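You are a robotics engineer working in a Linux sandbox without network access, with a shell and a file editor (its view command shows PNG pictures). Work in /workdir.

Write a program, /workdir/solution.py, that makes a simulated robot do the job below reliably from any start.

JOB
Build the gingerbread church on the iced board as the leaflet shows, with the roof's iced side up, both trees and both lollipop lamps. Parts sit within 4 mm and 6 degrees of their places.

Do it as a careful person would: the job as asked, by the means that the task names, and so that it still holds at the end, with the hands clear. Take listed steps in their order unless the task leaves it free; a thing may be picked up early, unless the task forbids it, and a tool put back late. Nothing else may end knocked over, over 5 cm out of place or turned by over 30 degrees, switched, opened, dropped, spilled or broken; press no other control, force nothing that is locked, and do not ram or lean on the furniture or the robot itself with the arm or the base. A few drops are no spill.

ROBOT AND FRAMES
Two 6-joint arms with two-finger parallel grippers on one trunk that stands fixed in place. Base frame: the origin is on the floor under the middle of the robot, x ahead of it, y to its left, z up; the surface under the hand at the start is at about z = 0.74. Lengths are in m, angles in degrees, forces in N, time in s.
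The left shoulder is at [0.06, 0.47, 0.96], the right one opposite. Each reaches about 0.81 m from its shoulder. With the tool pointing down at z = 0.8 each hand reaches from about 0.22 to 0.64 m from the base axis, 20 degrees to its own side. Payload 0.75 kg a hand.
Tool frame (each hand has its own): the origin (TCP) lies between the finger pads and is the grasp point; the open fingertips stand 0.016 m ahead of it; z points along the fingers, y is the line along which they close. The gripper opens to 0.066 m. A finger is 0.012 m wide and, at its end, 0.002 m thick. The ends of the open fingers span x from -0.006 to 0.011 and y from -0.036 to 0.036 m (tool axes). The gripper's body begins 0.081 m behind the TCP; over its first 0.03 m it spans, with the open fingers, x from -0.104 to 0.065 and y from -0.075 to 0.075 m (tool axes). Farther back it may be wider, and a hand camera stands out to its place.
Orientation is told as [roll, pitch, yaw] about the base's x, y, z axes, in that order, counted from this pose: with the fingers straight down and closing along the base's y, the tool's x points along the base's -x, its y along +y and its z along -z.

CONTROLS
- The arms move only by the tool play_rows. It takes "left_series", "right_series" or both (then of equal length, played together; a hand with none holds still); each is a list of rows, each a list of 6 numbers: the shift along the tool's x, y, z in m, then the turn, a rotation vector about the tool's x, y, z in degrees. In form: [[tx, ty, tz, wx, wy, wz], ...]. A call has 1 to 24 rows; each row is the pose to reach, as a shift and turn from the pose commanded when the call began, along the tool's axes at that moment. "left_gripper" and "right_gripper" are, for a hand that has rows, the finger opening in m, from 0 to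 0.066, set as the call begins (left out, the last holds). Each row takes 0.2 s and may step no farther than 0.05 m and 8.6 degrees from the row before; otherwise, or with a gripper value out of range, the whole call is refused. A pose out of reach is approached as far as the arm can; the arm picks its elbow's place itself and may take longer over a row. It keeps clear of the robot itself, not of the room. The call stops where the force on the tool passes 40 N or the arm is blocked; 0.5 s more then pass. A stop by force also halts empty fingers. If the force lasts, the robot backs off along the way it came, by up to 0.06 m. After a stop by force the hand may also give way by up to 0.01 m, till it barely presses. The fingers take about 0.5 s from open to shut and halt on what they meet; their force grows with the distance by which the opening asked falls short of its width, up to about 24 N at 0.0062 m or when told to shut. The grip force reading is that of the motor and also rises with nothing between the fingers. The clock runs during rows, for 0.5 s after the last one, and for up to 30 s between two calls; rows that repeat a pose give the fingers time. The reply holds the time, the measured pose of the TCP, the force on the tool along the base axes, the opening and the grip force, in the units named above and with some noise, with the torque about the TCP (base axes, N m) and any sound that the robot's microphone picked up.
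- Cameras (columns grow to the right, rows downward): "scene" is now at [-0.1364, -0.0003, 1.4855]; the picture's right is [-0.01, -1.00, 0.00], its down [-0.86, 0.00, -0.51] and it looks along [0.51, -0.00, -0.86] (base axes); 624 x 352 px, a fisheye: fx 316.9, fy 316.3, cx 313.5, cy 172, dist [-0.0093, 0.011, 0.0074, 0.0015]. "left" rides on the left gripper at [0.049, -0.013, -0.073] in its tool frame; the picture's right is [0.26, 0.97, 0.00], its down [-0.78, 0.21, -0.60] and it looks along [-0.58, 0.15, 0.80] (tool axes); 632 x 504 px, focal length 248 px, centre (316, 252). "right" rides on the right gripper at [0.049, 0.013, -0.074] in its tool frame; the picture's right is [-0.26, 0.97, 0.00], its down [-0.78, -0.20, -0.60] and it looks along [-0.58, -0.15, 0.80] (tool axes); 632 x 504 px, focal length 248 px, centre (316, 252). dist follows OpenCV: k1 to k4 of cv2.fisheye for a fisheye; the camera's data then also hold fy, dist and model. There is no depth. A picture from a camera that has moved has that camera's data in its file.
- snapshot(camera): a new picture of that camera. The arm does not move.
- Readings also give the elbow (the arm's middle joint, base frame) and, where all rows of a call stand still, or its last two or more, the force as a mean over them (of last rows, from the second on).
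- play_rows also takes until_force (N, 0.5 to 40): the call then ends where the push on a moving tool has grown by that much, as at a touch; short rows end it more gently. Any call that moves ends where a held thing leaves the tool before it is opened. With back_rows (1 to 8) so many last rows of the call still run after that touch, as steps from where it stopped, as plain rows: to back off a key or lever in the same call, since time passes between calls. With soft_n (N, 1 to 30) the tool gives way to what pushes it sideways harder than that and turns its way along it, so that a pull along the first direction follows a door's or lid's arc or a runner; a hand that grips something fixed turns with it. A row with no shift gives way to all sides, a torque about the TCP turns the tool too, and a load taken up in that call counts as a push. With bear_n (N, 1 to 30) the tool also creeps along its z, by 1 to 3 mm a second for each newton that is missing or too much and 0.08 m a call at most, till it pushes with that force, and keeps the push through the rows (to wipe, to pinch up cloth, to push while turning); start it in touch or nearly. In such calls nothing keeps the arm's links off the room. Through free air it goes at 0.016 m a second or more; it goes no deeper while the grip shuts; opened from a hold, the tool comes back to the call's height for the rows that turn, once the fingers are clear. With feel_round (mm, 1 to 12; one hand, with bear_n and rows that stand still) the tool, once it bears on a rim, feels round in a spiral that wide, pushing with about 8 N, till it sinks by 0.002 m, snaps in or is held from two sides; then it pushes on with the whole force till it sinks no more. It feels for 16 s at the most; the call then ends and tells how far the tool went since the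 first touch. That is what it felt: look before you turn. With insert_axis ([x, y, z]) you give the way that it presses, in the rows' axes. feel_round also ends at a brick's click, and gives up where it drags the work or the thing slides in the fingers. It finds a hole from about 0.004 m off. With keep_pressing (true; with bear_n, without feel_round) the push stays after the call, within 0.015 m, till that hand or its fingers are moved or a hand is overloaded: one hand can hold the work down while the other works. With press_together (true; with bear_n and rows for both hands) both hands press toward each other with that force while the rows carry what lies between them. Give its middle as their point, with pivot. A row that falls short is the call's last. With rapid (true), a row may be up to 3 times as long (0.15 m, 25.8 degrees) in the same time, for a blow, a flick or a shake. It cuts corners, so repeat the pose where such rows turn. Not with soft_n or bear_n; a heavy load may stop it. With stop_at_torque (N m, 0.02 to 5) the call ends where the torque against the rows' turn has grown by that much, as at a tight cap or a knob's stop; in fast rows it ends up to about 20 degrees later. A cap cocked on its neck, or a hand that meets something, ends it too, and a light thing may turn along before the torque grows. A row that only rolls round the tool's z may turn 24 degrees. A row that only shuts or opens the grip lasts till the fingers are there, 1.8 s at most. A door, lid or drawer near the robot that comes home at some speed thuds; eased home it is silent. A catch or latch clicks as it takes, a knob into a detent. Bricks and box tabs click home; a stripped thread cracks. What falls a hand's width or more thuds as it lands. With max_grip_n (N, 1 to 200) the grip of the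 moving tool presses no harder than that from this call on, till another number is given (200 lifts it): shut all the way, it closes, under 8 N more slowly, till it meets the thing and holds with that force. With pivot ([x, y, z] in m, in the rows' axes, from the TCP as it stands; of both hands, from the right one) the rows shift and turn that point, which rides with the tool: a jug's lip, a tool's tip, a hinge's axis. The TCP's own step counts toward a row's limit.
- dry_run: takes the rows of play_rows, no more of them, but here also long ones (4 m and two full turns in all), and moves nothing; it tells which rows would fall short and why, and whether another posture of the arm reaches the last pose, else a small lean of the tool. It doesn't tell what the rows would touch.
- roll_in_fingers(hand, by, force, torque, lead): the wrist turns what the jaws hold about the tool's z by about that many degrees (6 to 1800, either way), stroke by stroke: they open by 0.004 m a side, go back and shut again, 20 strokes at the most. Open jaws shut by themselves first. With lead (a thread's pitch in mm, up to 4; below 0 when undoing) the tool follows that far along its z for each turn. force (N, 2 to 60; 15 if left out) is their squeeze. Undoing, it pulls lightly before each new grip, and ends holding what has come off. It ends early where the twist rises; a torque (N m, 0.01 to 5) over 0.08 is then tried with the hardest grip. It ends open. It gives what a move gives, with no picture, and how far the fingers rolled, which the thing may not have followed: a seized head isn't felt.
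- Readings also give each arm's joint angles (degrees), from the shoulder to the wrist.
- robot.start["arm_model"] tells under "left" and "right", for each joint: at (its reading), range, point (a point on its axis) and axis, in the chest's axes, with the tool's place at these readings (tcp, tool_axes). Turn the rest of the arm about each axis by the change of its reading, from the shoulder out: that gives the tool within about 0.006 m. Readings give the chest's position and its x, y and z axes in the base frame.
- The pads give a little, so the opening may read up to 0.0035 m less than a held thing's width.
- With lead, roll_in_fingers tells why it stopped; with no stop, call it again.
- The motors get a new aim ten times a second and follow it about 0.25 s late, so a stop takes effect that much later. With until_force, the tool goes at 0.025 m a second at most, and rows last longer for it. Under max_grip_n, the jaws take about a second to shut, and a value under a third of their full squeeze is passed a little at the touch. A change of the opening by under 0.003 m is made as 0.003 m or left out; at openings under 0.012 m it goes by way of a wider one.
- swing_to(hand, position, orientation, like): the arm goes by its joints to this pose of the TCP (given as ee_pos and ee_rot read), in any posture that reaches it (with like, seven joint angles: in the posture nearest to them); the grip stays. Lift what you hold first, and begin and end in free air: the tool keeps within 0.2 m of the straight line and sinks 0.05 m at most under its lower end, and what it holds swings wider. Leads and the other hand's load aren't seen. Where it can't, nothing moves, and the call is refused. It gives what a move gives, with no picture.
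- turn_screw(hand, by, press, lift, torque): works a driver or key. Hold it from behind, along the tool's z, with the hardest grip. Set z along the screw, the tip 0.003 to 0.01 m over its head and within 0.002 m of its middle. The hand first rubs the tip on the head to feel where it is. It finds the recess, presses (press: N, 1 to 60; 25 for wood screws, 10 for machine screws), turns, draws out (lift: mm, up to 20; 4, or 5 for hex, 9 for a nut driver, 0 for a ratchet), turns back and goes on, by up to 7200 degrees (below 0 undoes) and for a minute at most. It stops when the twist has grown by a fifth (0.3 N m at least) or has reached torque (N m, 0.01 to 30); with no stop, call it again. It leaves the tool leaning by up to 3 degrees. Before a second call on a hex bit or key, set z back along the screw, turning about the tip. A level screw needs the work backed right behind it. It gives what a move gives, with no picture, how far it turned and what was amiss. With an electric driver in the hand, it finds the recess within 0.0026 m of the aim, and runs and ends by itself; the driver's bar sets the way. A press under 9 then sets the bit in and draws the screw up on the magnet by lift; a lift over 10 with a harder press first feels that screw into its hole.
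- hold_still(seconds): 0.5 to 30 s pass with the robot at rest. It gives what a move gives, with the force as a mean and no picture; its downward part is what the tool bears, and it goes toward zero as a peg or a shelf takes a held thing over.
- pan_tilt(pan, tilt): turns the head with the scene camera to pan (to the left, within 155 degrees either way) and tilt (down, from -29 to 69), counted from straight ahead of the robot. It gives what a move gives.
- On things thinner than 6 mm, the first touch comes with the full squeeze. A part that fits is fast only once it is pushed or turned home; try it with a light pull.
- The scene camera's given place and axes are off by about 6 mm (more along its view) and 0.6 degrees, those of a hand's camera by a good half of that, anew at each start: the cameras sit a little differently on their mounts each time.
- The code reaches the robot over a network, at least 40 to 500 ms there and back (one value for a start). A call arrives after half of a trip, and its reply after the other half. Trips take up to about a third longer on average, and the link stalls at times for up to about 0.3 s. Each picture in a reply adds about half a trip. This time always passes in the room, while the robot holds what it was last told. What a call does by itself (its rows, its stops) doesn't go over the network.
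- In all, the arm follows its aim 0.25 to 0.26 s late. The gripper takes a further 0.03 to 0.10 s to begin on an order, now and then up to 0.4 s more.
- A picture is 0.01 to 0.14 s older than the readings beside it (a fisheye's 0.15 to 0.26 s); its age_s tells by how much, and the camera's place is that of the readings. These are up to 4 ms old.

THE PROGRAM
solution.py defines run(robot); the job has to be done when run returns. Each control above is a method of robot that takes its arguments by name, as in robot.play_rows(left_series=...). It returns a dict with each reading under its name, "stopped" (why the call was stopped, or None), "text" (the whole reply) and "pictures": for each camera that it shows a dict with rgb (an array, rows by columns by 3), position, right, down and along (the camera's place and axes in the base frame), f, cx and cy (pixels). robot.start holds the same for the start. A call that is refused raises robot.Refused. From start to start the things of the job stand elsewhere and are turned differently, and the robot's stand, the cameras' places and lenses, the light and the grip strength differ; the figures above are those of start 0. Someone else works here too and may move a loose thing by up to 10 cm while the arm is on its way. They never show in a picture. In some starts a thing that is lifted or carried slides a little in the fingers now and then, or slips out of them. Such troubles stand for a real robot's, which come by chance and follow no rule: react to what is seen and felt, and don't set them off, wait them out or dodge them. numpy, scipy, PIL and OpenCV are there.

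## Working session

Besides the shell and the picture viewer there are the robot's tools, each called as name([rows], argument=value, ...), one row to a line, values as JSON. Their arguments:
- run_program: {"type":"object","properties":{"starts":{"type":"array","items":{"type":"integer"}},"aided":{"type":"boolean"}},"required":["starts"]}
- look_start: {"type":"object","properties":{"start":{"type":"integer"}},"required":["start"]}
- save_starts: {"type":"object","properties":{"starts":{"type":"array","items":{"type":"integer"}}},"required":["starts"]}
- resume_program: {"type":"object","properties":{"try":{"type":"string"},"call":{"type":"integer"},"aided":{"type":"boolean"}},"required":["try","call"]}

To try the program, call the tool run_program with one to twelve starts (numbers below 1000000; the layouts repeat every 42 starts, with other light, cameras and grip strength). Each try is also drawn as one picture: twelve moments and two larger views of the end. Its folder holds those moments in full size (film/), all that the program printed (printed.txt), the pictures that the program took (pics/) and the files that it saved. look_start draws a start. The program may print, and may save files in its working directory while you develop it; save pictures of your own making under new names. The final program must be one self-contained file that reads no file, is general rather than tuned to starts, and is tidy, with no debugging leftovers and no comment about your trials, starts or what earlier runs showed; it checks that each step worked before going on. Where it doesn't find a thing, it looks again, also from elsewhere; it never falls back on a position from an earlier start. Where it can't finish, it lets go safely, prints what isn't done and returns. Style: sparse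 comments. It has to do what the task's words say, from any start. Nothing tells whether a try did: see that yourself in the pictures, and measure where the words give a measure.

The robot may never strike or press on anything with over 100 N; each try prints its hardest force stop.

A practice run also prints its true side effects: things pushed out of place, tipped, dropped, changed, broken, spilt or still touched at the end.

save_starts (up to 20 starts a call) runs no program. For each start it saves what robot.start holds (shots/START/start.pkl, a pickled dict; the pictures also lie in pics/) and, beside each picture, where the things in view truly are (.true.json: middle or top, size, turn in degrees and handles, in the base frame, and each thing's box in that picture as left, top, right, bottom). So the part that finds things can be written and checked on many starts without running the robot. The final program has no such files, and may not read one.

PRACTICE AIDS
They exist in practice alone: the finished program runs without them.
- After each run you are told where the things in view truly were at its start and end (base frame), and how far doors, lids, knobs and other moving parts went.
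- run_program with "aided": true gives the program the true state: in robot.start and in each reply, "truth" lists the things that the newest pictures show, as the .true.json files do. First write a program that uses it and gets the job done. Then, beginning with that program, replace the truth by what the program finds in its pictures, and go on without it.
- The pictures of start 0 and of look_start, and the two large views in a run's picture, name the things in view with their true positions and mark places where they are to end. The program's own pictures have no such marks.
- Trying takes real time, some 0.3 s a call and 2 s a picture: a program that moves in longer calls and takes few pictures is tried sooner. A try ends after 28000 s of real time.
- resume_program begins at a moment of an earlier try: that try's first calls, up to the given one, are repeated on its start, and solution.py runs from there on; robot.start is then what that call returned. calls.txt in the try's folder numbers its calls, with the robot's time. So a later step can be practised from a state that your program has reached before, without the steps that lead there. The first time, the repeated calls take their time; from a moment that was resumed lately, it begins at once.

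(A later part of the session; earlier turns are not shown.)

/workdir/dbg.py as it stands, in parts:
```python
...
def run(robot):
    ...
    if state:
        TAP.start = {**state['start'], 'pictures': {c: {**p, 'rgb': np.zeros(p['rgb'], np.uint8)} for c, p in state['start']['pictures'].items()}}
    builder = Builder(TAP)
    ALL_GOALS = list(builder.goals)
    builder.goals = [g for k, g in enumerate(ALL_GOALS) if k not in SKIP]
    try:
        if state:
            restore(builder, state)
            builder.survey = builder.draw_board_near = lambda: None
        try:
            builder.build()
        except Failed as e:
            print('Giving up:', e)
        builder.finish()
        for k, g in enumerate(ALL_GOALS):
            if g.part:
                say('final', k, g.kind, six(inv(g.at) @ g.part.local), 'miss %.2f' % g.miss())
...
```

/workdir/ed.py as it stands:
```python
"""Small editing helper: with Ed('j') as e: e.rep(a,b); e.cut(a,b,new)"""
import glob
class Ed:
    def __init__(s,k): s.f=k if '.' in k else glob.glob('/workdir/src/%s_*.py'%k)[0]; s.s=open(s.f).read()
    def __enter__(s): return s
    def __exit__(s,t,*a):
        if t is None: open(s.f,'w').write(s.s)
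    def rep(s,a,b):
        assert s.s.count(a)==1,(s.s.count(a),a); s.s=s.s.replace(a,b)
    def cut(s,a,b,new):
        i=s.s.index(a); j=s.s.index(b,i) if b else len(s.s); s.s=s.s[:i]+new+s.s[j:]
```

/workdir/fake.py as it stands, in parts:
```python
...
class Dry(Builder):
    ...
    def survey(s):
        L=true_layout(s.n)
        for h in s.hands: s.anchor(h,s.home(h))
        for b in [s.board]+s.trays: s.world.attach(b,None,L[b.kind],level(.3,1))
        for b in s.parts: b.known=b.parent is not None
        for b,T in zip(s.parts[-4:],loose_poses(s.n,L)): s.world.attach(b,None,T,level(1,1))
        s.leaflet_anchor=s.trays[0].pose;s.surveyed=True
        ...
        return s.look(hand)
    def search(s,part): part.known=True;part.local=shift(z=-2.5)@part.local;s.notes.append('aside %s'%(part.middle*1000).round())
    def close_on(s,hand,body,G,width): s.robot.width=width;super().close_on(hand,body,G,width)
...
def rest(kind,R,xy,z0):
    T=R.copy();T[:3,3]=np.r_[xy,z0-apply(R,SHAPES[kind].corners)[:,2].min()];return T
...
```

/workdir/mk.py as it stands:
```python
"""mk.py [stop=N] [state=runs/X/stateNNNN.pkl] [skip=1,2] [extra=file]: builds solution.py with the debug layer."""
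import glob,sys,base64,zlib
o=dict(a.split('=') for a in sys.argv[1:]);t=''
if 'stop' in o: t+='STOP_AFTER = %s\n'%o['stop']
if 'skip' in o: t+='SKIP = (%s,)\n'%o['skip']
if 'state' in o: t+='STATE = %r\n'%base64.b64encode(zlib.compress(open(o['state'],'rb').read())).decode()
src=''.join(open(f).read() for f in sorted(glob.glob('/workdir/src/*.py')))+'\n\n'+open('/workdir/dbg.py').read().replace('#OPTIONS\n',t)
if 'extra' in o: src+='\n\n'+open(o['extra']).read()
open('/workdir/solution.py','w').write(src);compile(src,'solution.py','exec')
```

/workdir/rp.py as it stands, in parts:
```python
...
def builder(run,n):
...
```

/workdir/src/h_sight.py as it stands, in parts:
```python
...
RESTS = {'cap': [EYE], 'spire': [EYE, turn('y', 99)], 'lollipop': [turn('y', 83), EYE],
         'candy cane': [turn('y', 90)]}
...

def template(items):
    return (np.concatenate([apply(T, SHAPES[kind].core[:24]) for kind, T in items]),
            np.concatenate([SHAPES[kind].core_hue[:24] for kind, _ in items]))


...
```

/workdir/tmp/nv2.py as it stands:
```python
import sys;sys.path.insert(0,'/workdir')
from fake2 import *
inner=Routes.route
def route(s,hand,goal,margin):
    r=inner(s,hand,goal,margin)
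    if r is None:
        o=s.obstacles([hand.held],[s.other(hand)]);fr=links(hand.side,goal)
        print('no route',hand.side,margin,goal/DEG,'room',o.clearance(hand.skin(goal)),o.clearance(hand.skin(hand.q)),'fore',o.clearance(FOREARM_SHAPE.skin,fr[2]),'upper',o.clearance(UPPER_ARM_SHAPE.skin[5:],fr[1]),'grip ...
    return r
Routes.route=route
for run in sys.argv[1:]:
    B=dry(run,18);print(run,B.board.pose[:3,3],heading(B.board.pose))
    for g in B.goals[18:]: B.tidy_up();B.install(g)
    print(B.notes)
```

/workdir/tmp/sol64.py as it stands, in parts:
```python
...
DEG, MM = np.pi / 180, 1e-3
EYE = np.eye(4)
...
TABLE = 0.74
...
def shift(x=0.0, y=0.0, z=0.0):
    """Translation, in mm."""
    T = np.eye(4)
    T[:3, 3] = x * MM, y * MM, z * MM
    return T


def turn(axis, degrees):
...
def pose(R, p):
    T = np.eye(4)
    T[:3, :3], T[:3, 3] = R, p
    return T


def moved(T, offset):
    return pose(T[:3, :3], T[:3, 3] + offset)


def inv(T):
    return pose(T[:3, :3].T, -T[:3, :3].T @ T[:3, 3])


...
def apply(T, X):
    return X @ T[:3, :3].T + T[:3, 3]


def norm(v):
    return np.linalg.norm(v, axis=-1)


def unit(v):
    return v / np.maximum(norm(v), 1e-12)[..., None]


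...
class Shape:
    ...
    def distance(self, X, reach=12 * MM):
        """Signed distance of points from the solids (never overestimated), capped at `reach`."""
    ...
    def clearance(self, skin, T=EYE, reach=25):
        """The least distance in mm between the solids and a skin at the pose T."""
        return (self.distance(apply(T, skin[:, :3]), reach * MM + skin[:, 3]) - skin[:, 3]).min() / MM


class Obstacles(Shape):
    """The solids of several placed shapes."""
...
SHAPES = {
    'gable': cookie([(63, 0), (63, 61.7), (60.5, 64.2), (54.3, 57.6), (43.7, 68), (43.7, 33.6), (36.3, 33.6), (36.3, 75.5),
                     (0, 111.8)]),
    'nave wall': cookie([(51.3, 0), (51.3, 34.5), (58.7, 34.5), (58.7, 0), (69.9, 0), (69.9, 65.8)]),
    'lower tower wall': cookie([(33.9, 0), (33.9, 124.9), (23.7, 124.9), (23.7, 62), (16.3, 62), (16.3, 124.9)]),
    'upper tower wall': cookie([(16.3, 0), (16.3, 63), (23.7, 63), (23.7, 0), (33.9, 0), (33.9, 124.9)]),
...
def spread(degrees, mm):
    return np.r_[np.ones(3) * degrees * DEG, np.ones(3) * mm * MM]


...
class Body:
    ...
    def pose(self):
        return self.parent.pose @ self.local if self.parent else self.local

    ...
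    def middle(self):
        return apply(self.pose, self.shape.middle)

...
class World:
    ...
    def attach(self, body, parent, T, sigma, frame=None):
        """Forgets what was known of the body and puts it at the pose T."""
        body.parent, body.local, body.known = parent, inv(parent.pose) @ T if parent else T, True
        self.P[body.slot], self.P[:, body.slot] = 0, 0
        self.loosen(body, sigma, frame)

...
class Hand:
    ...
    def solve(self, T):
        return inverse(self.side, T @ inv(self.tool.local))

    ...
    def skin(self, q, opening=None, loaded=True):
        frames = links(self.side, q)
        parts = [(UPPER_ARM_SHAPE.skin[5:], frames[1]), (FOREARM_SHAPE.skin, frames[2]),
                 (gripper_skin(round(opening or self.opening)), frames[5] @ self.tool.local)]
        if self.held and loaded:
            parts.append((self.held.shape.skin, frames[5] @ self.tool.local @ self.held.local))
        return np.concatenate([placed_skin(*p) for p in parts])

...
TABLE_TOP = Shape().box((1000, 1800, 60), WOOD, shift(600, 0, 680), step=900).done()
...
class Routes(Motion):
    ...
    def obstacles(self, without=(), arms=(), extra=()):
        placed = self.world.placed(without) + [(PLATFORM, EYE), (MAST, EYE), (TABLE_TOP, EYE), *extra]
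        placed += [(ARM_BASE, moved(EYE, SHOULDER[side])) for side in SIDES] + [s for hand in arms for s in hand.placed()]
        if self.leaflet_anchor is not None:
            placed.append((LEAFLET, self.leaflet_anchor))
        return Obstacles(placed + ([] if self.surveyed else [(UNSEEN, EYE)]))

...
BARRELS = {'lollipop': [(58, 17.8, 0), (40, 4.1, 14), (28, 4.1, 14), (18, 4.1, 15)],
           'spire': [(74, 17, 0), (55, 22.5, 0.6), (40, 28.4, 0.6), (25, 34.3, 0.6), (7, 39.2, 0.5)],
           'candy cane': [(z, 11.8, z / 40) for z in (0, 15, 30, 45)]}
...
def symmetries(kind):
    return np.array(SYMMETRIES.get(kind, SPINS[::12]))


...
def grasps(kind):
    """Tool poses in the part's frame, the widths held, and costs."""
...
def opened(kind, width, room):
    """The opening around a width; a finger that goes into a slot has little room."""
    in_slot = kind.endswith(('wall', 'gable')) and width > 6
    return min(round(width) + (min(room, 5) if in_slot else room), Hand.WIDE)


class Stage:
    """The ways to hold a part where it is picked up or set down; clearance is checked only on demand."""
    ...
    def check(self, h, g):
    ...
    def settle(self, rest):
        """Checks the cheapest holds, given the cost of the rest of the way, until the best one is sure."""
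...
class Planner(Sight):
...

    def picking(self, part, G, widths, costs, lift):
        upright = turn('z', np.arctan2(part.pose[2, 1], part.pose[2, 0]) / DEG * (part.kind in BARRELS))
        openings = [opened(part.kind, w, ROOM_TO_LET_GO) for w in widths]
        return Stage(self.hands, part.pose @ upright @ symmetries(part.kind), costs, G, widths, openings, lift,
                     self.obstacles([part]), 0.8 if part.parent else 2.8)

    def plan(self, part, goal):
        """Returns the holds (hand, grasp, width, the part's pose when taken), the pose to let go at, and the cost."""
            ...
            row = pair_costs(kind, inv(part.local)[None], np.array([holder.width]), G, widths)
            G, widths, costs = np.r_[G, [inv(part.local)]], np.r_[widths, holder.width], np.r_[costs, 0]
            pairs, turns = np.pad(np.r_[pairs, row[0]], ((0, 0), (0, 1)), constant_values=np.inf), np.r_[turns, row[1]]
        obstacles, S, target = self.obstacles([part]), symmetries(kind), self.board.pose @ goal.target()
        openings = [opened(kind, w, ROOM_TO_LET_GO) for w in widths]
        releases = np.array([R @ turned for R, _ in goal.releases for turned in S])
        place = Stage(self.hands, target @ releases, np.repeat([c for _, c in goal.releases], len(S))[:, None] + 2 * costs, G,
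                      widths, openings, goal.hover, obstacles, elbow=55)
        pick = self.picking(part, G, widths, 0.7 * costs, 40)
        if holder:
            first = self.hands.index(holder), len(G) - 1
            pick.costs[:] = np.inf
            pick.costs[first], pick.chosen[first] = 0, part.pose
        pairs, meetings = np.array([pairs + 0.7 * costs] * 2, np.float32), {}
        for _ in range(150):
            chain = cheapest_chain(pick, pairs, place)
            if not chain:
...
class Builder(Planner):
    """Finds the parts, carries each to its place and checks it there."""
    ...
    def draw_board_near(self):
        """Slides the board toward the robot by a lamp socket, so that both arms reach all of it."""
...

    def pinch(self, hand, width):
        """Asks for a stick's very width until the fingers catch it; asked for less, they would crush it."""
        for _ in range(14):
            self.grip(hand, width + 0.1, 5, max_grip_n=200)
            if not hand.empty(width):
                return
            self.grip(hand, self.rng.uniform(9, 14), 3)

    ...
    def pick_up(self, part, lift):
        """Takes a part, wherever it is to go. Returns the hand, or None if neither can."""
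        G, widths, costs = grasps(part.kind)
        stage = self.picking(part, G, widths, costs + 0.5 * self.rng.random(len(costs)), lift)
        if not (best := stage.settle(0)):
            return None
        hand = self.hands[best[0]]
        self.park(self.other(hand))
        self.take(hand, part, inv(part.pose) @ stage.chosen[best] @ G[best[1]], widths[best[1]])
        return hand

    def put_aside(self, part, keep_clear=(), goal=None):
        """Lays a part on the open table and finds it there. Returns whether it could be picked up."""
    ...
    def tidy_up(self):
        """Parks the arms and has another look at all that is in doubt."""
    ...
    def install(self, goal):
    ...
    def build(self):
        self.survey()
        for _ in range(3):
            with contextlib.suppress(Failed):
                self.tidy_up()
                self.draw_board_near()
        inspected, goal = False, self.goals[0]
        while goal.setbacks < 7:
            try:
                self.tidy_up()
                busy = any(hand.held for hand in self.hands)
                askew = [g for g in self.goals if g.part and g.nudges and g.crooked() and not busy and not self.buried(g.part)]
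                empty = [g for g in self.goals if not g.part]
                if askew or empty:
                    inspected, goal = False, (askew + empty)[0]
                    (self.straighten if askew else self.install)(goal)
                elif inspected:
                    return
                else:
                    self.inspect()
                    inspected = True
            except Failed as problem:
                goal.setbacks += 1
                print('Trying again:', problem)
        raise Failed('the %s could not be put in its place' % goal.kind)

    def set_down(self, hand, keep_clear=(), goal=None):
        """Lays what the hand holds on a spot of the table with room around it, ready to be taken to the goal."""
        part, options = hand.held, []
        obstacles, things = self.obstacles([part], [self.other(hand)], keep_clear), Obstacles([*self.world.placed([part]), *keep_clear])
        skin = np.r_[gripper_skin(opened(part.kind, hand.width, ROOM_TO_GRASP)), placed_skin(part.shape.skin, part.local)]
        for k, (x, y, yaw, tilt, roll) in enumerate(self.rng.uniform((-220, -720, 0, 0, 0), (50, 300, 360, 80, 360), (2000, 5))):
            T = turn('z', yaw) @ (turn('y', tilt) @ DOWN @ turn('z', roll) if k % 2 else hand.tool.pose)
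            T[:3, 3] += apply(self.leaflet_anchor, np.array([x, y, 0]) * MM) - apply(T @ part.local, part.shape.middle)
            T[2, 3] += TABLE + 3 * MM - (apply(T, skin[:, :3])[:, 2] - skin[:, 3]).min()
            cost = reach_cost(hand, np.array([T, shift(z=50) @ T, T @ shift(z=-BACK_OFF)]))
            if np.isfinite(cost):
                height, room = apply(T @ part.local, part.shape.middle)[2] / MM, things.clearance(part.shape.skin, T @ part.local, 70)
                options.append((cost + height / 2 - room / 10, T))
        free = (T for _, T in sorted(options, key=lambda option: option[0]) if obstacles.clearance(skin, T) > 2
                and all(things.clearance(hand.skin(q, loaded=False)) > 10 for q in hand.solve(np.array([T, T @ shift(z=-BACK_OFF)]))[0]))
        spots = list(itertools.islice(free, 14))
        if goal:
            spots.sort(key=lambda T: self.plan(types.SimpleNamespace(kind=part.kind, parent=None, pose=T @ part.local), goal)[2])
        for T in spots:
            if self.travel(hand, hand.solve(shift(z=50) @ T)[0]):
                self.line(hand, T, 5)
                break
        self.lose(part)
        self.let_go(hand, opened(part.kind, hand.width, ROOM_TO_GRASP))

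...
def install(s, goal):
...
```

```bash
cd /workdir && python3 tmp/nv2.py 061_start52 2>/dev/null | head
```

```text
061_start52 [0.35 0.14 0.75] -90.30627167580508
no route left 22 [ -45.79   18.41  120.92    9.66   54.26 -155.53] room -1.1270043112243024 25.0 fore 25.0 upper 25.000000000000007 grip -1.1270043112243024 13 [0.29 0.27 0.81] [-0.06  0.26 -0.96]
no route left 10 [ -45.79   18.41  120.92    9.66   54.26 -155.53] room -1.1270043112243024 25.0 fore 25.0 upper 25.000000000000007 grip -1.1270043112243024 13 [0.29 0.27 0.81] [-0.06  0.26 -0.96]
```

```bash
cd /workdir && tail -qn1 runs/062*/printed.txt runs/061*/printed.txt; cat > tmp/e66.py <<'EOF'
from ed import Ed
with Ed('i') as e:
    e.rep("""                least = min(least, self.obstacles.clearance(skin, reach=7))
""", """                gap = self.obstacles.clearance(skin, reach=7)
                least = min(least, gap)
""")
    e.rep("if least < -self.graze or cost", "if gap < (1.5 if k == 2 else -self.graze) or cost")
EOF
PYTHONPATH=. python3 tmp/e66.py; python3 tmp/nv2.py 061_start52 2>/dev/null | head; python3 mk.py
```

```text
calls 1049 real 3133 s cpu 317
calls 1291 real 4134 s cpu 435
calls 1267 real 3479 s cpu 361
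calls 1041 real 2838 s cpu 291
calls 1039 real 3171 s cpu 254
calls 1024 real 3059 s cpu 293
calls 1423 real 3799 s cpu 483
calls 593 real 1742 s cpu 253
calls 1674 real 4478 s cpu 499
calls 1003 real 2935 s cpu 288
calls 326 real 1173 s cpu 116
calls 1230 real 3601 s cpu 431
calls 1088 real 1870 s cpu 331
calls 991 real 1797 s cpu 337
calls 1045 real 1666 s cpu 304
calls 1052 real 1844 s cpu 332
calls 1067 real 1730 s cpu 313
calls 992 real 1646 s cpu 323
calls 1335 real 2875 s cpu 556
calls 1042 real 1693 s cpu 286
061_start52 [0.35 0.14 0.75] -90.30627167580508
```

```bash
cd /workdir && python3 tmp/nv2.py 061_start52 2>&1 | tail -8;  awk '$1>=820' runs/061_start52/log.txt | cut -c1-4,16-170 | grep -E "=====|plan|lose|hunt|confirm|straighten|placed|put_aside|take|FAILED|NOVIEW|pinch|grip l"
```

```text
    for g in B.goals[18:]: B.tidy_up();B.install(g)
                                       ~~~~~~~~~^^^
  File "/workdir/src/j_work.py", line 465, in install
    self.seat(goal, *self.carry(part, goal))
                     ~~~~~~~~~~^^^^^^^^^^^^
  File "/workdir/src/j_work.py", line 253, in carry
    raise Failed('no way to carry the ' + part.kind)
dev.Failed: no way to carry the lollipop
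 822 grip l 9.2 -> 9.7 0.1 N 
 823 grip l 15 -> 14.6 0.0 N 
 826 placed 16 upper tree half [  0.5   0.4  -0.9 mm  -0.4  -0.1  -0.1 deg] true-est [4.  0.4 1. ] tilt 0 yaw 179.0
 829 ===== 17 upper tree half
 829 plan r [ 3.  0. 61.] dir [ 0. -0. -1.] release [  0.0   0.0  20.0 mm  -0.0  -0.0 180.0 deg] cost 1.4 
 835 take upper tree half [  1.0  -0.0   0.4 mm  -0.0  -0.1  -0.0 deg] (4.5s)
 836 plan r [ 2.  0. 60.] dir [ 0. -0. -1.] release [  0.0  -0.0  20.0 mm  -0.0  -0.0 180.0 deg] cost 1.2 
 877 watch NOVIEW 
 883 placed 17 upper tree half [ -0.4  -1.0  -0.3 mm   0.2   0.3   0.1 deg] true-est [4.4 0.3 0.6] tilt 0 yaw 180.0
 887 ===== 18 lollipop
 889 confirm lollipop True true-est [37.8 24.9  0.6] tilt 90 yaw -32.0 
 889 plan NONE 
 891 confirm lollipop True true-est [37.8 25.   0.6] tilt 90 yaw -32.0 
 895 grip l 13 -> 12.6 0.0 N 
 898 grip l 4.199999999999999 -> 5.2 0.0 N 
 899 grip l 13.194622801385574 -> 13.2 0.1 N 
 900 grip l 4.199999999999999 -> 4.8 0.7 N 
 901 grip l 11.784359587549531 -> 11.8 0.1 N 
 902 grip l 4.199999999999999 -> 4.5 2.9 N 
 902 take lollipop [ -1.3   0.0   1.4 mm  -0.0  -0.1  -0.0 deg] (12.9s)
 906 lose lollipop 
 908 grip l 7.3 -> 7.0 0.1 N 
 909 grip l 20 -> 20.0 0.0 N 
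 913 hunt lollipop [476. 625. 744.] 0.80 [-0.94  0.34  0.04] - 
 919 confirm lollipop True true-est - (9.1s)
 919 put_aside True (54.8s)
 919 plan NONE 
 921 confirm lollipop True true-est - 
 925 grip l 34 -> 34.0 0.0 N 
 928 grip l 0 -> 16.7 3.6 N 
 928 take lollipop [ -1.7   0.0   1.2 mm   0.0  -0.2   0.0 deg] (6.6s)
 931 lose lollipop 
 933 grip l 21.0 -> 20.7 0.1 N 
 934 grip l 34 -> 33.7 0.1 N 
 938 hunt lollipop [457. 619. 743.] 0.78 [-0.99 -0.12  0.11] - 
 943 confirm lollipop True true-est - (6.0s)
 943 put_aside True (53.3s)
 943 plan l [-7. -0. 69.] dir [ 0.71  0.01 -0.71] release [  0.0  -0.0   4.2 mm   0.0  -0.0 163.9 deg] cost 5.3 
 946 grip l 34 -> 35.7 0.0 N 
 949 grip l 0 -> 16.7 3.7 N 
 949 take lollipop [  0.7  -0.0   0.6 mm  -0.0   0.1  -0.0 deg] (5.5s)
 950 plan l [-7. -0. 68.] dir [ 0.71  0.01 -0.71] release [  0.0   0.0   4.2 mm   0.0  -0.0 165.0 deg] cost 0.2 
 954 watch NOVIEW 
 956 watch NOVIEW 
 967 watch NOVIEW 
 967 watch NOVIEW 
 967 watch NOVIEW 
 977 grip l 21.0 -> 20.7 0.1 N 
 978 grip l 27 -> 26.7 0.1 N 
 981 placed 18 lollipop [ -0.3  -0.1  -0.2 mm  -0.3  -0.4   0.5 deg] true-est -
 984 ===== 19 lollipop
 986 confirm lollipop True true-est [4.1 0.9 0.6] tilt 90 yaw -32.0 (4.3s)
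 986 plan NONE 
 988 confirm lollipop True true-est [4.1 0.9 0.6] tilt 90 yaw -32.0 
 991 grip l 27 -> 28.7 0.1 N 
 994 grip l 0 -> 17.1 3.2 N 
 994 take lollipop [  1.3   0.0   1.3 mm  -0.0   0.1   0.0 deg] (5.8s)
 997 lose lollipop 
 999 grip l 21.0 -> 21.1 0.1 N 
1000 grip l 34 -> 34.2 0.1 N 
1003 hunt lollipop [424. 616. 745.] 0.75 [ 0.08 -1.   -0.01] [1.1 3.8 3.9] tilt 90 yaw 5.0 
1008 confirm lollipop True true-est [2.7 0.2 0.9] tilt 90 yaw 5.0 (7.1s)
1008 put_aside True (39.8s)
1008 plan l [-12.   0.  62.] dir [ 0.87 -0.01 -0.5 ] release [  0.0   0.0   4.2 mm  -0.0  -0.0 -29.6 deg] cost 4.6 
1011 grip l 34 -> 33.0 0.0 N 
1014 grip l 0 -> 16.7 2.9 N 
1014 take lollipop [ -0.2   0.0  -0.9 mm  -0.0   0.2   0.0 deg] (5.7s)
1015 plan l [-13.   0.  62.] dir [ 0.87 -0.01 -0.5 ] release [  0.0   0.0   4.2 mm  -0.0  -0.0 -30.0 deg] cost 0.0 
1041 grip l 21.0 -> 20.7 0.1 N 
1042 grip l 27 -> 26.7 0.0 N 
1045 placed 19 lollipop [ -0.1  -0.1  -0.2 mm  -5.5  -7.0  -0.7 deg] true-est [ 3.5 -0.1  0.2] tilt 10 yaw -18.0
1050 confirm lollipop True true-est [3.1 0.2 0.6] tilt 10 yaw -18.0 (4.2s)
1053 grip l 34 -> 34.7 0.0 N 
1056 grip l 0 -> 16.9 2.5 N 
1056 take lollipop [ -1.7  -0.0   0.3 mm  -0.0   0.1   0.0 deg] (7.1s)
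1073 grip l 21.0 -> 21.0 0.1 N 
1074 grip l 27 -> 27.0 0.1 N 
1077 straighten lollipop [ -0.2   0.0  -1.1 mm   0.3   0.4   0.4 deg] (55.6s)
1082 confirm lollipop True true-est [3.4 0.3 0.8] tilt 1 yaw -18.0 (4.2s)
1084 confirm upper tree half True true-est [4.6 0.5 0.7] tilt 0 yaw 180.0 (4.5s)
```

```bash
cd /workdir && cat > fake3.py <<'EOF'
"""Lamps only, over layouts: fake3.py N.."""
from fake import *
def settle_lamps(B):
    for p in B.parts[-2:]:
        if p.known and abs(p.pose[2,2])<.5:
            O=Obstacles([(B.trays[0].shape,B.trays[0].pose),(TABLE_TOP,EYE)]);T=p.pose
            for _ in range(2):
                a,b=[apply(T,np.array([0,0,z*MM])) for z in (2,58)];ends=[]
                for c,r in ((a,2.05),(b,8.9)):
                    on=B.trays[0].shape.distance(apply(inv(B.trays[0].pose),np.r_[c[:2],B.trays[0].pose[2,3]-2*MM][None]))[0]<0
                    ends.append(np.r_[c[:2],(B.trays[0].pose[2,3] if on else TABLE)+r*MM])
                z=unit(ends[1]-ends[0]);x=unit(np.cross([0,0,1],z));T=pose(np.c_[x,np.cross(z,x),z],ends[0]-2*MM*z)
            while O.clearance(p.shape.skin,T,3)<-.3: T=shift(z=.5)@T
            p.local=T
take=Builder.take
def tk(s,hand,part,G,width):
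    ch=[(g.part.shape,g.part.pose) for g in s.goals[:18] if g.part]
    q=hand.solve(np.array([part.pose@G,part.pose@G@shift(z=-45)]))[0]
    room=min(Obstacles(ch).clearance(hand.skin(k,30,False)) for k in q) if ch else 25
    if width<5: s.notes.append('STICK')
    if room<12: s.notes.append('NEAR%.0f'%room)
    take(s,hand,part,G,width)
Dry.take=tk
for n in map(int,sys.argv[1:]):
    t=time.time();B=Dry(n);B.survey();settle_lamps(B);W=B.world
    for _ in range(3):
        with contextlib.suppress(Failed): B.tidy_up();B.draw_board_near()
    d=[norm(p.middle[:2]-(B.board.pose@B.goals[10].at)[:2,3])*1000 for p in B.parts[-2:]]
    if hasattr(B,'clear_site'): B.clear_site()
    B.notes.append('|')
    for g in B.goals[:18]:
        p=next(p for p in B.parts if p.kind==g.kind and p.parent is not B.board);W.attach(p,B.board,B.board.pose@g.at,spread(.1,.1));g.part=p;p.known=True
    for g in B.goals[18:]:
        while not g.part and g.setbacks<5:
            try: B.tidy_up();B.install(g)
            except Failed as e: B.notes.append('FAILED '+str(e)[:12]);g.setbacks+=1
    print(n,'by %.2f d %.0f %.0f'%(B.board.pose[1,3],*d),' '.join(B.notes),'%.0fs'%(time.time()-t),flush=True)
EOF
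(timeout 570 python3 fake3.py $(seq 0 2 41) > tmp/f1.txt 2>&1 &) ; timeout 570 python3 fake3.py $(seq 1 2 41) > tmp/f2.txt 2>&1; sleep 8; sort -n tmp/f1.txt tmp/f2.txt
```

```text
0 by 0.04 d 407 121 | L0 NEAR11 L3 5s
1 by 0.12 d 174 134 | L0 L10 5s
2 by 0.03 d 114 126 | L2 L0 NEAR8 9s
3 by 0.03 d 163 124 | inf aside [313. 526. 755.] LR25 aside [387. 519. 753.] LR25 aside [498. 511. 753.] LR26 aside [315. 524. 753.] LR25 FAILED the lollipop aside [478. 515. 768.] LR25 aside [370. 506. 761.] LR25 aside [460. 514. 760.] LR26 aside [257. 526. 759.] LR25 FAILED the lollipop aside [434. 518. 768.] LR26 aside [336. 525. 768.] LR27 aside [503. 530. 768.] LR26 aside [397. 524. 761.] inf aside [412. 503. 751.] FAILED the lollipop L3 inf aside [438. 521. 750.] L3 164s
4 by 0.08 d 164 124 | L0 L4 4s
5 by 0.14 d 265 286 | inf NEAR8 aside [435. 629. 748.] L3 L1 NEAR12 13s
6 by 0.04 d 441 223 aside [575. 529. 747.] | L6 L9 7s
7 by 0.13 d 108 169 | L3 noview L3 6s
8 by 0.04 d 175 133 | L6 L3 4s
9 by 0.02 d 124 146 | inf NEAR4 aside [409. 527. 747.] L4 L0 19s
10 by 0.14 d 120 391 STICK aside [412. 603. 748.] | inf NEAR2 aside [557. 627. 748.] L5 noview L9 20s
11 by -0.06 d 216 115 | L0 L4 5s
12 by 0.13 d 142 182 | L0 NEAR8 L0 6s
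13 by 0.03 d 137 128 | L3 NEAR11 L0 NEAR9 6s
14 by -0.03 d 457 131 aside [550. 474. 747.] | L0 L3 9s
15 by 0.08 d 180 131 | L0 NEAR7 L13 5s
16 by -0.06 d 139 138 | L6 NEAR9 L0 NEAR7 11s
17 by 0.23 d 165 127 | inf NEAR9 aside [343. 726. 747.] L3 L15 13s
18 by 0.13 d 222 253 | L5 NEAR2 L0 noview 5s
19 by 0.12 d 317 229 | L34 aside [420. 628. 750.] L3 L4 11s
20 by 0.11 d 222 197 | L0 L8 6s
21 by 0.13 d 141 142 | inf aside [420. 628. 752.] L1 noview L0 NEAR10 15s
22 by -0.02 d 144 128 | L4 L0 NEAR7 9s
23 by 0.23 d 111 99 | L4 noview inf STICK aside [451. 729. 751.] L1 10s
24 by 0.08 d 417 128 aside [442. 566. 748.] | L4 noview L5 8s
25 by 0.02 d 137 152 | L2 L0 8s
26 by -0.02 d 174 127 | L0 NEAR8 L7 5s
27 by 0.08 d 271 258 | inf aside [375. 578. 747.] L3 L1 11s
28 by 0.03 d 434 119 aside [489. 526. 749.] | inf NEAR11 aside [401. 516. 750.] LR28 aside [496. 164. 761.] inf aside [344. 506. 754.] L7 noview L2 48s
29 by 0.03 d 107 128 | L14 L0 NEAR10 8s
30 by 0.08 d 139 167 | inf STICK NEAR11 aside [478. 574. 747.] L3 L11 16s
31 by 0.03 d 152 124 | L1 noview L4 6s
32 by 0.10 d 289 318 | L19 NEAR10 aside [362. 630. 751.] L1 inf aside [413. 623. 747.] L3 17s
33 by 0.03 d 171 142 | L0 L3 4s
34 by 0.03 d 241 96 | L6 L6 6s
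35 by 0.14 d 111 134 | L11 noview L0 NEAR4 8s
36 by 0.24 d 242 177 | L0 L4 5s
37 by 0.03 d 230 247 | L2 L1 4s
38 by 0.13 d 111 418 aside [492. 616. 748.] | inf NEAR2 aside [364. 624. 748.] L2 L6 17s
39 by 0.18 d 137 125 | inf STICK aside [336. 671. 749.] L3 noview L0 NEAR6 18s
40 by 0.08 d 127 149 | inf aside [311. 578. 747.] L3 noview L0 18s
41 by 0.08 d 460 126 aside [605. 575. 751.] | L0 L4 7s
```

```bash
cd /workdir && cat > tmp/l3.py <<'EOF'
import sys;sys.path.insert(0,'/workdir');args=sys.argv[1:];sys.argv=sys.argv[:1]
from fake3 import *
for n in map(int,args):
    B=Dry(n);B.survey();settle_lamps(B);W=B.world
    for _ in range(3):
        with contextlib.suppress(Failed): B.tidy_up();B.draw_board_near()
    for g in B.goals[:18]:
        p=next(p for p in B.parts if p.kind==g.kind and p.parent is not B.board);W.attach(p,B.board,B.board.pose@g.at,spread(.1,.1));g.part=p;p.known=True
    goal=B.goals[18];kind='lollipop';G,widths,costs=grasps(kind);S=symmetries(kind)
    target=B.board.pose@goal.target();print(n,target[:3,3],len(G))
    openings=[opened(kind,w,9) for w in widths];releases=np.array([R@t for R,_ in goal.releases for t in S])
    place=Stage(B.hands,target@releases,2*costs+np.zeros((24,1)),G,widths,openings,goal.hover,B.obstacles(),elbow=55)
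    for h in (0,1):
        for g in range(len(G)):
            if widths[g]>5:
                place.check(h,g)
                if place.costs[h,g]<30: print(h,g,G[g][:3,3]*1000,G[g][:3,2],G[g][:3,0],'%.1f'%place.costs[h,g],(place.chosen[h,g]@G[g])[:3,2])
    for x,y in ((.42,.55),(.3,.55),(.5,.2)):
      out=[]
      for yaw in range(0,360,30):
        T=rest(kind,turn('z',yaw)@turn('y',83),[x,y],TABLE)
        t=time.time();out.append('%.0f'%B.plan(types.SimpleNamespace(kind=kind,parent=None,pose=T),goal)[2])
      print(x,y,out,time.time()-t)
EOF
python3 tmp/l3.py 3 28
```

```text
3 [0.28 0.08 0.75] 196
0 24 [ 1.41  0.   60.83] [ 0.71  0.   -0.71] [-0.71  0.   -0.71] 2.5 [ 0.18  0.68 -0.71]
0 25 [-2.12  0.   64.36] [ 0.71  0.   -0.71] [-0.71  0.   -0.71] 2.9 [ 0.18  0.68 -0.71]
0 26 [-4.95  0.   67.19] [ 0.71  0.   -0.71] [-0.71  0.   -0.71] 3.7 [ 0.18  0.68 -0.71]
0 27 [-6.72  0.   68.96] [ 0.71  0.   -0.71] [-0.71  0.   -0.71] 4.7 [ 0.18 -0.68 -0.71]
0 28 [ 2.1   0.   60.37] [ 0.5   0.   -0.87] [-0.87  0.   -0.5 ] 0.6 [ 0.5   0.   -0.87]
0 29 [-0.4  0.  64.7] [ 0.5   0.   -0.87] [-0.87  0.   -0.5 ] 0.6 [ 0.5   0.   -0.87]
0 30 [-2.4   0.   68.16] [ 0.5   0.   -0.87] [-0.87  0.   -0.5 ] 1.2 [ 0.5   0.   -0.87]
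0 31 [-3.65  0.   70.33] [ 0.5   0.   -0.87] [-0.87  0.   -0.5 ] 1.9 [ 0.5   0.   -0.87]
0 32 [ 2.64  0.   59.74] [ 0.26  0.   -0.97] [-0.97  0.   -0.26] 0.2 [ 0.22 -0.13 -0.97]
0 33 [ 1.34  0.   64.57] [ 0.26  0.   -0.97] [-0.97  0.   -0.26] 0.4 [ 0.18 -0.18 -0.97]
0 34 [ 0.31  0.   68.44] [ 0.26  0.   -0.97] [-0.97  0.   -0.26] 1.0 [ 0.18 -0.18 -0.97]
0 35 [-0.34  0.   70.85] [ 0.26  0.   -0.97] [-0.97  0.   -0.26] 1.7 [ 0.13 -0.22 -0.97]
0 36 [ 3.  0. 59.] [ 0.  0. -1.] [-1.  0.  0.] 2.4 [ 0.  0. -1.]
0 37 [ 3.  0. 64.] [ 0.  0. -1.] [-1.  0.  0.] 0.8 [ 0.  0. -1.]
0 38 [ 3.  0. 68.] [ 0.  0. -1.] [-1.  0.  0.] 0.8 [ 0.  0. -1.]
0 39 [ 3.   0.  70.5] [ 0.  0. -1.] [-1.  0.  0.] 1.5 [ 0.  0. -1.]
0 40 [ 3.16  0.   58.19] [-0.26  0.   -0.97] [-0.97  0.    0.26] 0.2 [ 0.26 -0.   -0.97]
0 41 [ 4.45  0.   63.02] [-0.26  0.   -0.97] [-0.97  0.    0.26] 0.4 [ 0.26 -0.   -0.97]
0 42 [ 5.49  0.   66.88] [-0.26  0.   -0.97] [-0.97  0.    0.26] 1.0 [ 0.26 -0.   -0.97]
0 43 [ 6.13  0.   69.3 ] [-0.26  0.   -0.97] [-0.97  0.    0.26] 1.7 [-0.    0.26 -0.97]
0 44 [ 3.1   0.   57.37] [-0.5   0.   -0.87] [-0.87  0.    0.5 ] 0.5 [ 0.13  0.48 -0.87]
0 45 [ 5.6  0.  61.7] [-0.5   0.   -0.87] [-0.87  0.    0.5 ] 0.6 [ 0.13  0.48 -0.87]
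0 46 [ 7.6   0.   65.16] [-0.5   0.   -0.87] [-0.87  0.    0.5 ] 1.2 [ 0.13  0.48 -0.87]
0 47 [ 8.85  0.   67.33] [-0.5   0.   -0.87] [-0.87  0.    0.5 ] 2.0 [ 0.5  -0.   -0.87]
1 27 [-6.72  0.   68.96] [ 0.71  0.   -0.71] [-0.71  0.   -0.71] 16.1 [ 0.    0.71 -0.71]
1 28 [ 2.1   0.   60.37] [ 0.5   0.   -0.87] [-0.87  0.   -0.5 ] 0.6 [ 0.35  0.35 -0.87]
1 29 [-0.4  0.  64.7] [ 0.5   0.   -0.87] [-0.87  0.   -0.5 ] 0.6 [ 0.    0.5  -0.87]
1 30 [-2.4   0.   68.16] [ 0.5   0.   -0.87] [-0.87  0.   -0.5 ] 1.2 [ 0.    0.5  -0.87]
1 31 [-3.65  0.   70.33] [ 0.5   0.   -0.87] [-0.87  0.   -0.5 ] 1.9 [ 0.    0.5  -0.87]
1 32 [ 2.64  0.   59.74] [ 0.26  0.   -0.97] [-0.97  0.   -0.26] 0.4 [ 0.13  0.22 -0.97]
1 33 [ 1.34  0.   64.57] [ 0.26  0.   -0.97] [-0.97  0.   -0.26] 0.5 [ 0.07  0.25 -0.97]
1 34 [ 0.31  0.   68.44] [ 0.26  0.   -0.97] [-0.97  0.   -0.26] 1.0 [ 0.07  0.25 -0.97]
1 35 [-0.34  0.   70.85] [ 0.26  0.   -0.97] [-0.97  0.   -0.26] 1.7 [ 0.07  0.25 -0.97]
1 36 [ 3.  0. 59.] [ 0.  0. -1.] [-1.  0.  0.] 9.5 [ 0.  0. -1.]
1 37 [ 3.  0. 64.] [ 0.  0. -1.] [-1.  0.  0.] 9.7 [ 0.  0. -1.]
1 38 [ 3.  0. 68.] [ 0.  0. -1.] [-1.  0.  0.] 10.5 [ 0.  0. -1.]
1 39 [ 3.   0.  70.5] [ 0.  0. -1.] [-1.  0.  0.] 11.4 [ 0.  0. -1.]
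1 40 [ 3.16  0.   58.19] [-0.26  0.   -0.97] [-0.97  0.    0.26] 0.4 [ 0.18  0.18 -0.97]
1 41 [ 4.45  0.   63.02] [-0.26  0.   -0.97] [-0.97  0.    0.26] 0.6 [ 0.18  0.18 -0.97]
1 42 [ 5.49  0.   66.88] [-0.26  0.   -0.97] [-0.97  0.    0.26] 1.1 [ 0.22  0.13 -0.97]
1 43 [ 6.13  0.   69.3 ] [-0.26  0.   -0.97] [-0.97  0.    0.26] 1.8 [ 0.22  0.13 -0.97]
1 44 [ 3.1   0.   57.37] [-0.5   0.   -0.87] [-0.87  0.    0.5 ] 1.5 [-0.    0.5  -0.87]
1 45 [ 5.6  0.  61.7] [-0.5   0.   -0.87] [-0.87  0.    0.5 ] 0.6 [-0.    0.5  -0.87]
1 46 [ 7.6   0.   65.16] [-0.5   0.   -0.87] [-0.87  0.    0.5 ] 1.2 [-0.    0.5  -0.87]
1 47 [ 8.85  0.   67.33] [-0.5   0.   -0.87] [-0.87  0.    0.5 ] 2.0 [ 0.35  0.35 -0.87]
0.42 0.55 ['15', '8', '6', '4', '4', 'inf', 'inf', 'inf', '12', '7', '6', '7'] 0.34102463722229004
0.3 0.55 ['6', '6', '6', '5', 'inf', 'inf', 'inf', 'inf', 'inf', '7', '6', '12'] 0.5087201595306396
0.5 0.2 ['inf', 'inf', 'inf', 'inf', 'inf', 'inf', 'inf', 'inf', 'inf', 'inf', 'inf', 'inf'] 0.2143261432647705
28 [0.28 0.08 0.75] 196
0 24 [ 1.41  0.   60.83] [ 0.71  0.   -0.71] [-0.71  0.   -0.71] 2.8 [ 0.16  0.69 -0.71]
0 25 [-2.12  0.   64.36] [ 0.71  0.   -0.71] [-0.71  0.   -0.71] 3.3 [ 0.16  0.69 -0.71]
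0 26 [-4.95  0.   67.19] [ 0.71  0.   -0.71] [-0.71  0.   -0.71] 5.3 [ 0.21 -0.68 -0.71]
0 27 [-6.72  0.   68.96] [ 0.71  0.   -0.71] [-0.71  0.   -0.71] 5.1 [ 0.21 -0.68 -0.71]
0 28 [ 2.1   0.   60.37] [ 0.5   0.   -0.87] [-0.87  0.   -0.5 ] 0.6 [ 0.5   0.02 -0.87]
0 29 [-0.4  0.  64.7] [ 0.5   0.   -0.87] [-0.87  0.   -0.5 ] 0.6 [ 0.5   0.02 -0.87]
0 30 [-2.4   0.   68.16] [ 0.5   0.   -0.87] [-0.87  0.   -0.5 ] 1.2 [ 0.5   0.02 -0.87]
0 31 [-3.65  0.   70.33] [ 0.5   0.   -0.87] [-0.87  0.   -0.5 ] 1.9 [ 0.5   0.02 -0.87]
0 32 [ 2.64  0.   59.74] [ 0.26  0.   -0.97] [-0.97  0.   -0.26] 0.2 [ 0.23 -0.12 -0.97]
0 33 [ 1.34  0.   64.57] [ 0.26  0.   -0.97] [-0.97  0.   -0.26] 0.4 [ 0.19 -0.18 -0.97]
0 34 [ 0.31  0.   68.44] [ 0.26  0.   -0.97] [-0.97  0.   -0.26] 1.0 [ 0.19 -0.18 -0.97]
0 35 [-0.34  0.   70.85] [ 0.26  0.   -0.97] [-0.97  0.   -0.26] 1.7 [ 0.14 -0.22 -0.97]
0 36 [ 3.  0. 59.] [ 0.  0. -1.] [-1.  0.  0.] 2.4 [ 0.  0. -1.]
0 37 [ 3.  0. 64.] [ 0.  0. -1.] [-1.  0.  0.] 0.8 [ 0.  0. -1.]
0 38 [ 3.  0. 68.] [ 0.  0. -1.] [-1.  0.  0.] 0.8 [ 0.  0. -1.]
0 39 [ 3.   0.  70.5] [ 0.  0. -1.] [-1.  0.  0.] 1.5 [ 0.  0. -1.]
0 40 [ 3.16  0.   58.19] [-0.26  0.   -0.97] [-0.97  0.    0.26] 0.2 [ 0.26  0.01 -0.97]
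0 41 [ 4.45  0.   63.02] [-0.26  0.   -0.97] [-0.97  0.    0.26] 0.4 [ 0.26  0.01 -0.97]
0 42 [ 5.49  0.   66.88] [-0.26  0.   -0.97] [-0.97  0.    0.26] 1.0 [ 0.26  0.01 -0.97]
0 43 [ 6.13  0.   69.3 ] [-0.26  0.   -0.97] [-0.97  0.    0.26] 1.7 [-0.01  0.26 -0.97]
0 44 [ 3.1   0.   57.37] [-0.5   0.   -0.87] [-0.87  0.    0.5 ] 0.5 [ 0.11  0.49 -0.87]
0 45 [ 5.6  0.  61.7] [-0.5   0.   -0.87] [-0.87  0.    0.5 ] 0.7 [ 0.11  0.49 -0.87]
0 46 [ 7.6   0.   65.16] [-0.5   0.   -0.87] [-0.87  0.    0.5 ] 1.3 [ 0.11  0.49 -0.87]
0 47 [ 8.85  0.   67.33] [-0.5   0.   -0.87] [-0.87  0.    0.5 ] 2.0 [ 0.48  0.15 -0.87]
1 27 [-6.72  0.   68.96] [ 0.71  0.   -0.71] [-0.71  0.   -0.71] 15.9 [-0.02  0.71 -0.71]
1 28 [ 2.1   0.   60.37] [ 0.5   0.   -0.87] [-0.87  0.   -0.5 ] 0.6 [ 0.34  0.37 -0.87]
1 29 [-0.4  0.  64.7] [ 0.5   0.   -0.87] [-0.87  0.   -0.5 ] 0.6 [-0.02  0.5  -0.87]
1 30 [-2.4   0.   68.16] [ 0.5   0.   -0.87] [-0.87  0.   -0.5 ] 1.2 [-0.02  0.5  -0.87]
1 31 [-3.65  0.   70.33] [ 0.5   0.   -0.87] [-0.87  0.   -0.5 ] 1.9 [-0.02  0.5  -0.87]
1 32 [ 2.64  0.   59.74] [ 0.26  0.   -0.97] [-0.97  0.   -0.26] 0.3 [ 0.12  0.23 -0.97]
1 33 [ 1.34  0.   64.57] [ 0.26  0.   -0.97] [-0.97  0.   -0.26] 0.5 [ 0.12  0.23 -0.97]
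1 34 [ 0.31  0.   68.44] [ 0.26  0.   -0.97] [-0.97  0.   -0.26] 1.0 [ 0.12  0.23 -0.97]
1 35 [-0.34  0.   70.85] [ 0.26  0.   -0.97] [-0.97  0.   -0.26] 1.7 [ 0.12  0.23 -0.97]
1 36 [ 3.  0. 59.] [ 0.  0. -1.] [-1.  0.  0.] 8.7 [ 0.  0. -1.]
1 37 [ 3.  0. 64.] [ 0.  0. -1.] [-1.  0.  0.] 8.9 [ 0.  0. -1.]
1 38 [ 3.  0. 68.] [ 0.  0. -1.] [-1.  0.  0.] 9.7 [ 0.  0. -1.]
1 39 [ 3.   0.  70.5] [ 0.  0. -1.] [-1.  0.  0.] 10.6 [ 0.  0. -1.]
1 40 [ 3.16  0.   58.19] [-0.26  0.   -0.97] [-0.97  0.    0.26] 0.4 [ 0.22  0.14 -0.97]
1 41 [ 4.45  0.   63.02] [-0.26  0.   -0.97] [-0.97  0.    0.26] 0.6 [ 0.22  0.14 -0.97]
1 42 [ 5.49  0.   66.88] [-0.26  0.   -0.97] [-0.97  0.    0.26] 1.1 [ 0.22  0.14 -0.97]
1 43 [ 6.13  0.   69.3 ] [-0.26  0.   -0.97] [-0.97  0.    0.26] 1.8 [-0.01  0.26 -0.97]
1 44 [ 3.1   0.   57.37] [-0.5   0.   -0.87] [-0.87  0.    0.5 ] 1.5 [-0.02  0.5  -0.87]
1 45 [ 5.6  0.  61.7] [-0.5   0.   -0.87] [-0.87  0.    0.5 ] 0.6 [-0.02  0.5  -0.87]
1 46 [ 7.6   0.   65.16] [-0.5   0.   -0.87] [-0.87  0.    0.5 ] 1.2 [-0.02  0.5  -0.87]
1 47 [ 8.85  0.   67.33] [-0.5   0.   -0.87] [-0.87  0.    0.5 ] 1.9 [-0.02  0.5  -0.87]
0.42 0.55 ['inf', '9', '7', '4', '4', 'inf', 'inf', 'inf', '13', '6', '32', '13'] 0.5026545524597168
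0.3 0.55 ['17', '6', '6', '5', 'inf', 'inf', 'inf', 'inf', 'inf', '7', '6', '6'] 0.5012428760528564
0.5 0.2 ['inf', 'inf', 'inf', 'inf', 'inf', 'inf', 'inf', 'inf', 'inf', 'inf', 'inf', 'inf'] 0.22272849082946777
```

```bash
cd /workdir && cat > tmp/e67.py <<'EOF'
from ed import Ed
with Ed('i') as e:
    e.rep("def picking(self, part, G, widths, costs, lift):", "def picking(self, part, G, widths, costs, lift, obstacles):")
    e.rep("""        return Stage(self.hands, part.pose @ upright @ symmetries(part.kind), costs, G, widths, openings, lift,
                     self.obstacles([part]), 0.8 if part.parent else 2.8)
""", """        return Stage(self.hands, part.pose @ upright @ symmetries(part.kind), costs, G, widths, openings, lift, obstacles,
                     0.8 if part.parent else 2.8)
""")
    e.rep("self.picking(part, G, widths, 0.7 * costs, 40)", "self.picking(part, G, widths, 0.7 * costs, 40, obstacles)")
with Ed('h') as e:
    e.rep("""def template(items):
""", """def resting(kind, T):
    \"\"\"Where a round part comes to rest when it is let go just above the table.\"\"\"
    shape = SHAPES[kind]
    rest = turn('z', np.arctan2(T[1, 2], T[0, 2]) / DEG) @ min(RESTS[kind], key=lambda rest: abs(rest[2, 2] - T[2, 2]))
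    return moved(rest, np.r_[(apply(T, shape.middle) - apply(rest, shape.middle))[:2], TABLE - apply(rest, shape.corners)[:, 2].min()])


def template(items):
""")
with Ed('j') as e:
    e.rep("costs + 0.5 * self.rng.random(len(costs)), lift)", "costs + 0.5 * self.rng.random(len(costs)), lift, self.obstacles([part]))")
    e.rep("""            spots.sort(key=lambda T: self.plan(types.SimpleNamespace(kind=part.kind, parent=None, pose=T @ part.local), goal)[2])
""", """            lying = functools.partial(types.SimpleNamespace, kind=part.kind, parent=None)
            spots.sort(key=lambda T: self.plan(lying(pose=resting(part.kind, T @ part.local)), goal)[2] + T[2, 3] / (3 * MM))
""")
    e.rep("spots = list(itertools.islice(free, 14))", "spots = list(itertools.islice(free, 24))")
    e.rep("""    def pinch(self, hand, width):
""", """    def clear_site(self):
        \"\"\"Moves lamps away that would be hard to get at beside the finished church.\"\"\"
        church = [(SHAPES[goal.kind], self.board.pose @ goal.at) for goal in self.goals[:-2]]
        for part in self.parts:
            if part.known and part.kind == 'lollipop':
                stages = [self.picking(part, *grasps(part.kind), 40, obstacles)
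                          for obstacles in (self.obstacles([part]), self.obstacles(self.parts, extra=church))]
                now, later = (stage.costs[best] if (best := stage.settle(0)) else np.inf for stage in stages)
                if later > now + 3:
                    self.put_aside(part, church, self.goals[-2])

    def pinch(self, hand, width):
""")
    e.rep("""                self.draw_board_near()
""", """                self.draw_board_near()
                self.clear_site()
""")
with Ed('fake.py') as e:
    e.rep("part.local=shift(z=-2.5)@part.local;", "h=part.middle[2];part.local=resting(part.kind,part.local) if part.kind in BARRELS else shift(z=-2.5)@part.local;s.notes.append('drop%.0f'%((h-part.middle[2])*1000));")
with Ed('fake3.py') as e:
    e.rep("if hasattr(B,'clear_site'): B.clear_site()", "B.clear_site()")
with Ed('dbg.py') as e:
    e.rep("builder.survey = builder.draw_board_near = lambda: None", "builder.survey = builder.draw_board_near = builder.clear_site = lambda: None")
EOF
PYTHONPATH=. python3 tmp/e67.py
(timeout 570 python3 fake3.py $(seq 0 2 41) > tmp/f1.txt 2>&1 &) ; timeout 570 python3 fake3.py $(seq 1 2 41) > tmp/f2.txt 2>&1; sleep 20; sort -n tmp/f1.txt tmp/f2.txt
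```

```text
0 by 0.04 d 407 121 | L0 NEAR11 L3 6s
1 by 0.12 d 174 134 | L0 L10 6s
2 by 0.03 d 114 126 | L2 L0 NEAR8 9s
3 by 0.03 d 163 124 | inf drop6 aside [484. 517. 747.] L4 noview inf drop8 aside [352. 524. 747.] L3 35s
4 by 0.08 d 164 124 | L0 L4 5s
5 by 0.14 d 265 286 | inf NEAR8 drop4 aside [435. 629. 747.] L3 L1 NEAR12 16s
6 by 0.04 d 441 223 drop3 aside [575. 529. 747.] | L6 L9 9s
7 by 0.13 d 108 169 | L3 noview L3 7s
8 by 0.04 d 175 133 | L6 L3 6s
9 by 0.02 d 124 146 | inf NEAR4 drop3 aside [409. 527. 747.] L5 L0 23s
10 by 0.14 d 120 391 STICK drop4 aside [412. 603. 747.] | inf NEAR2 drop6 aside [528. 609. 747.] L4 L7 24s
11 by -0.06 d 216 115 | L0 L4 6s
12 by 0.13 d 142 182 | L0 NEAR8 L0 6s
13 by 0.03 d 137 128 | L3 NEAR11 L0 NEAR9 7s
14 by -0.03 d 457 131 drop3 aside [550. 474. 747.] | L0 L3 10s
15 by 0.08 d 180 131 | L0 NEAR7 L13 5s
16 by -0.06 d 139 138 | L6 NEAR9 L0 NEAR7 15s
17 by 0.23 d 165 127 | inf NEAR9 drop3 aside [343. 726. 747.] L3 L15 19s
18 by 0.13 d 222 253 | L5 NEAR2 L0 noview 6s
19 by 0.12 d 317 229 | L34 drop5 aside [403. 618. 747.] L3 L4 17s
20 by 0.11 d 222 197 | L0 L8 6s
21 by 0.13 d 141 142 | inf drop8 aside [308. 619. 747.] L3 noview L0 NEAR10 22s
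22 by -0.02 d 144 128 | L4 L0 NEAR7 10s
23 by 0.23 d 111 99 STICK drop15 aside [571. 341. 747.] | L4 noview inf drop5 aside [413. 727. 747.] L3 28s
24 by 0.08 d 417 128 drop4 aside [442. 566. 747.] | L4 noview L7 10s
25 by 0.02 d 137 152 | L2 L0 9s
26 by -0.02 d 174 127 | L0 NEAR8 L7 5s
27 by 0.08 d 271 258 | inf drop3 aside [375. 578. 747.] L3 L1 15s
28 by 0.03 d 434 119 drop4 aside [489. 526. 747.] | inf NEAR11 drop6 aside [424. 493. 747.] L4 noview L4 25s
29 by 0.03 d 107 128 | L14 L0 NEAR10 9s
30 by 0.08 d 139 167 | inf STICK NEAR11 drop3 aside [399. 574. 747.] L3 noview L11 21s
31 by 0.03 d 152 124 | L1 noview L4 7s
32 by 0.10 d 289 318 | L19 NEAR10 drop6 aside [498. 609. 747.] L3 inf drop3 aside [327. 610. 747.] L3 24s
33 by 0.03 d 171 142 | L0 L3 5s
34 by 0.03 d 241 96 | L6 L6 7s
35 by 0.14 d 111 134 | L11 noview L0 NEAR4 9s
36 by 0.24 d 242 177 | L0 L4 6s
37 by 0.03 d 230 247 | L2 L1 5s
38 by 0.13 d 111 418 drop3 aside [492. 616. 747.] drop11 aside [456. 606. 747.] | L3 L5 19s
39 by 0.18 d 137 125 | inf STICK drop5 aside [336. 671. 747.] L4 noview L0 NEAR6 22s
40 by 0.08 d 127 149 | inf drop3 aside [480. 557. 747.] L3 noview L0 23s
41 by 0.08 d 460 126 drop7 aside [605. 575. 747.] | L0 L23 drop3 aside [400. 558. 747.] L3 18s
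```

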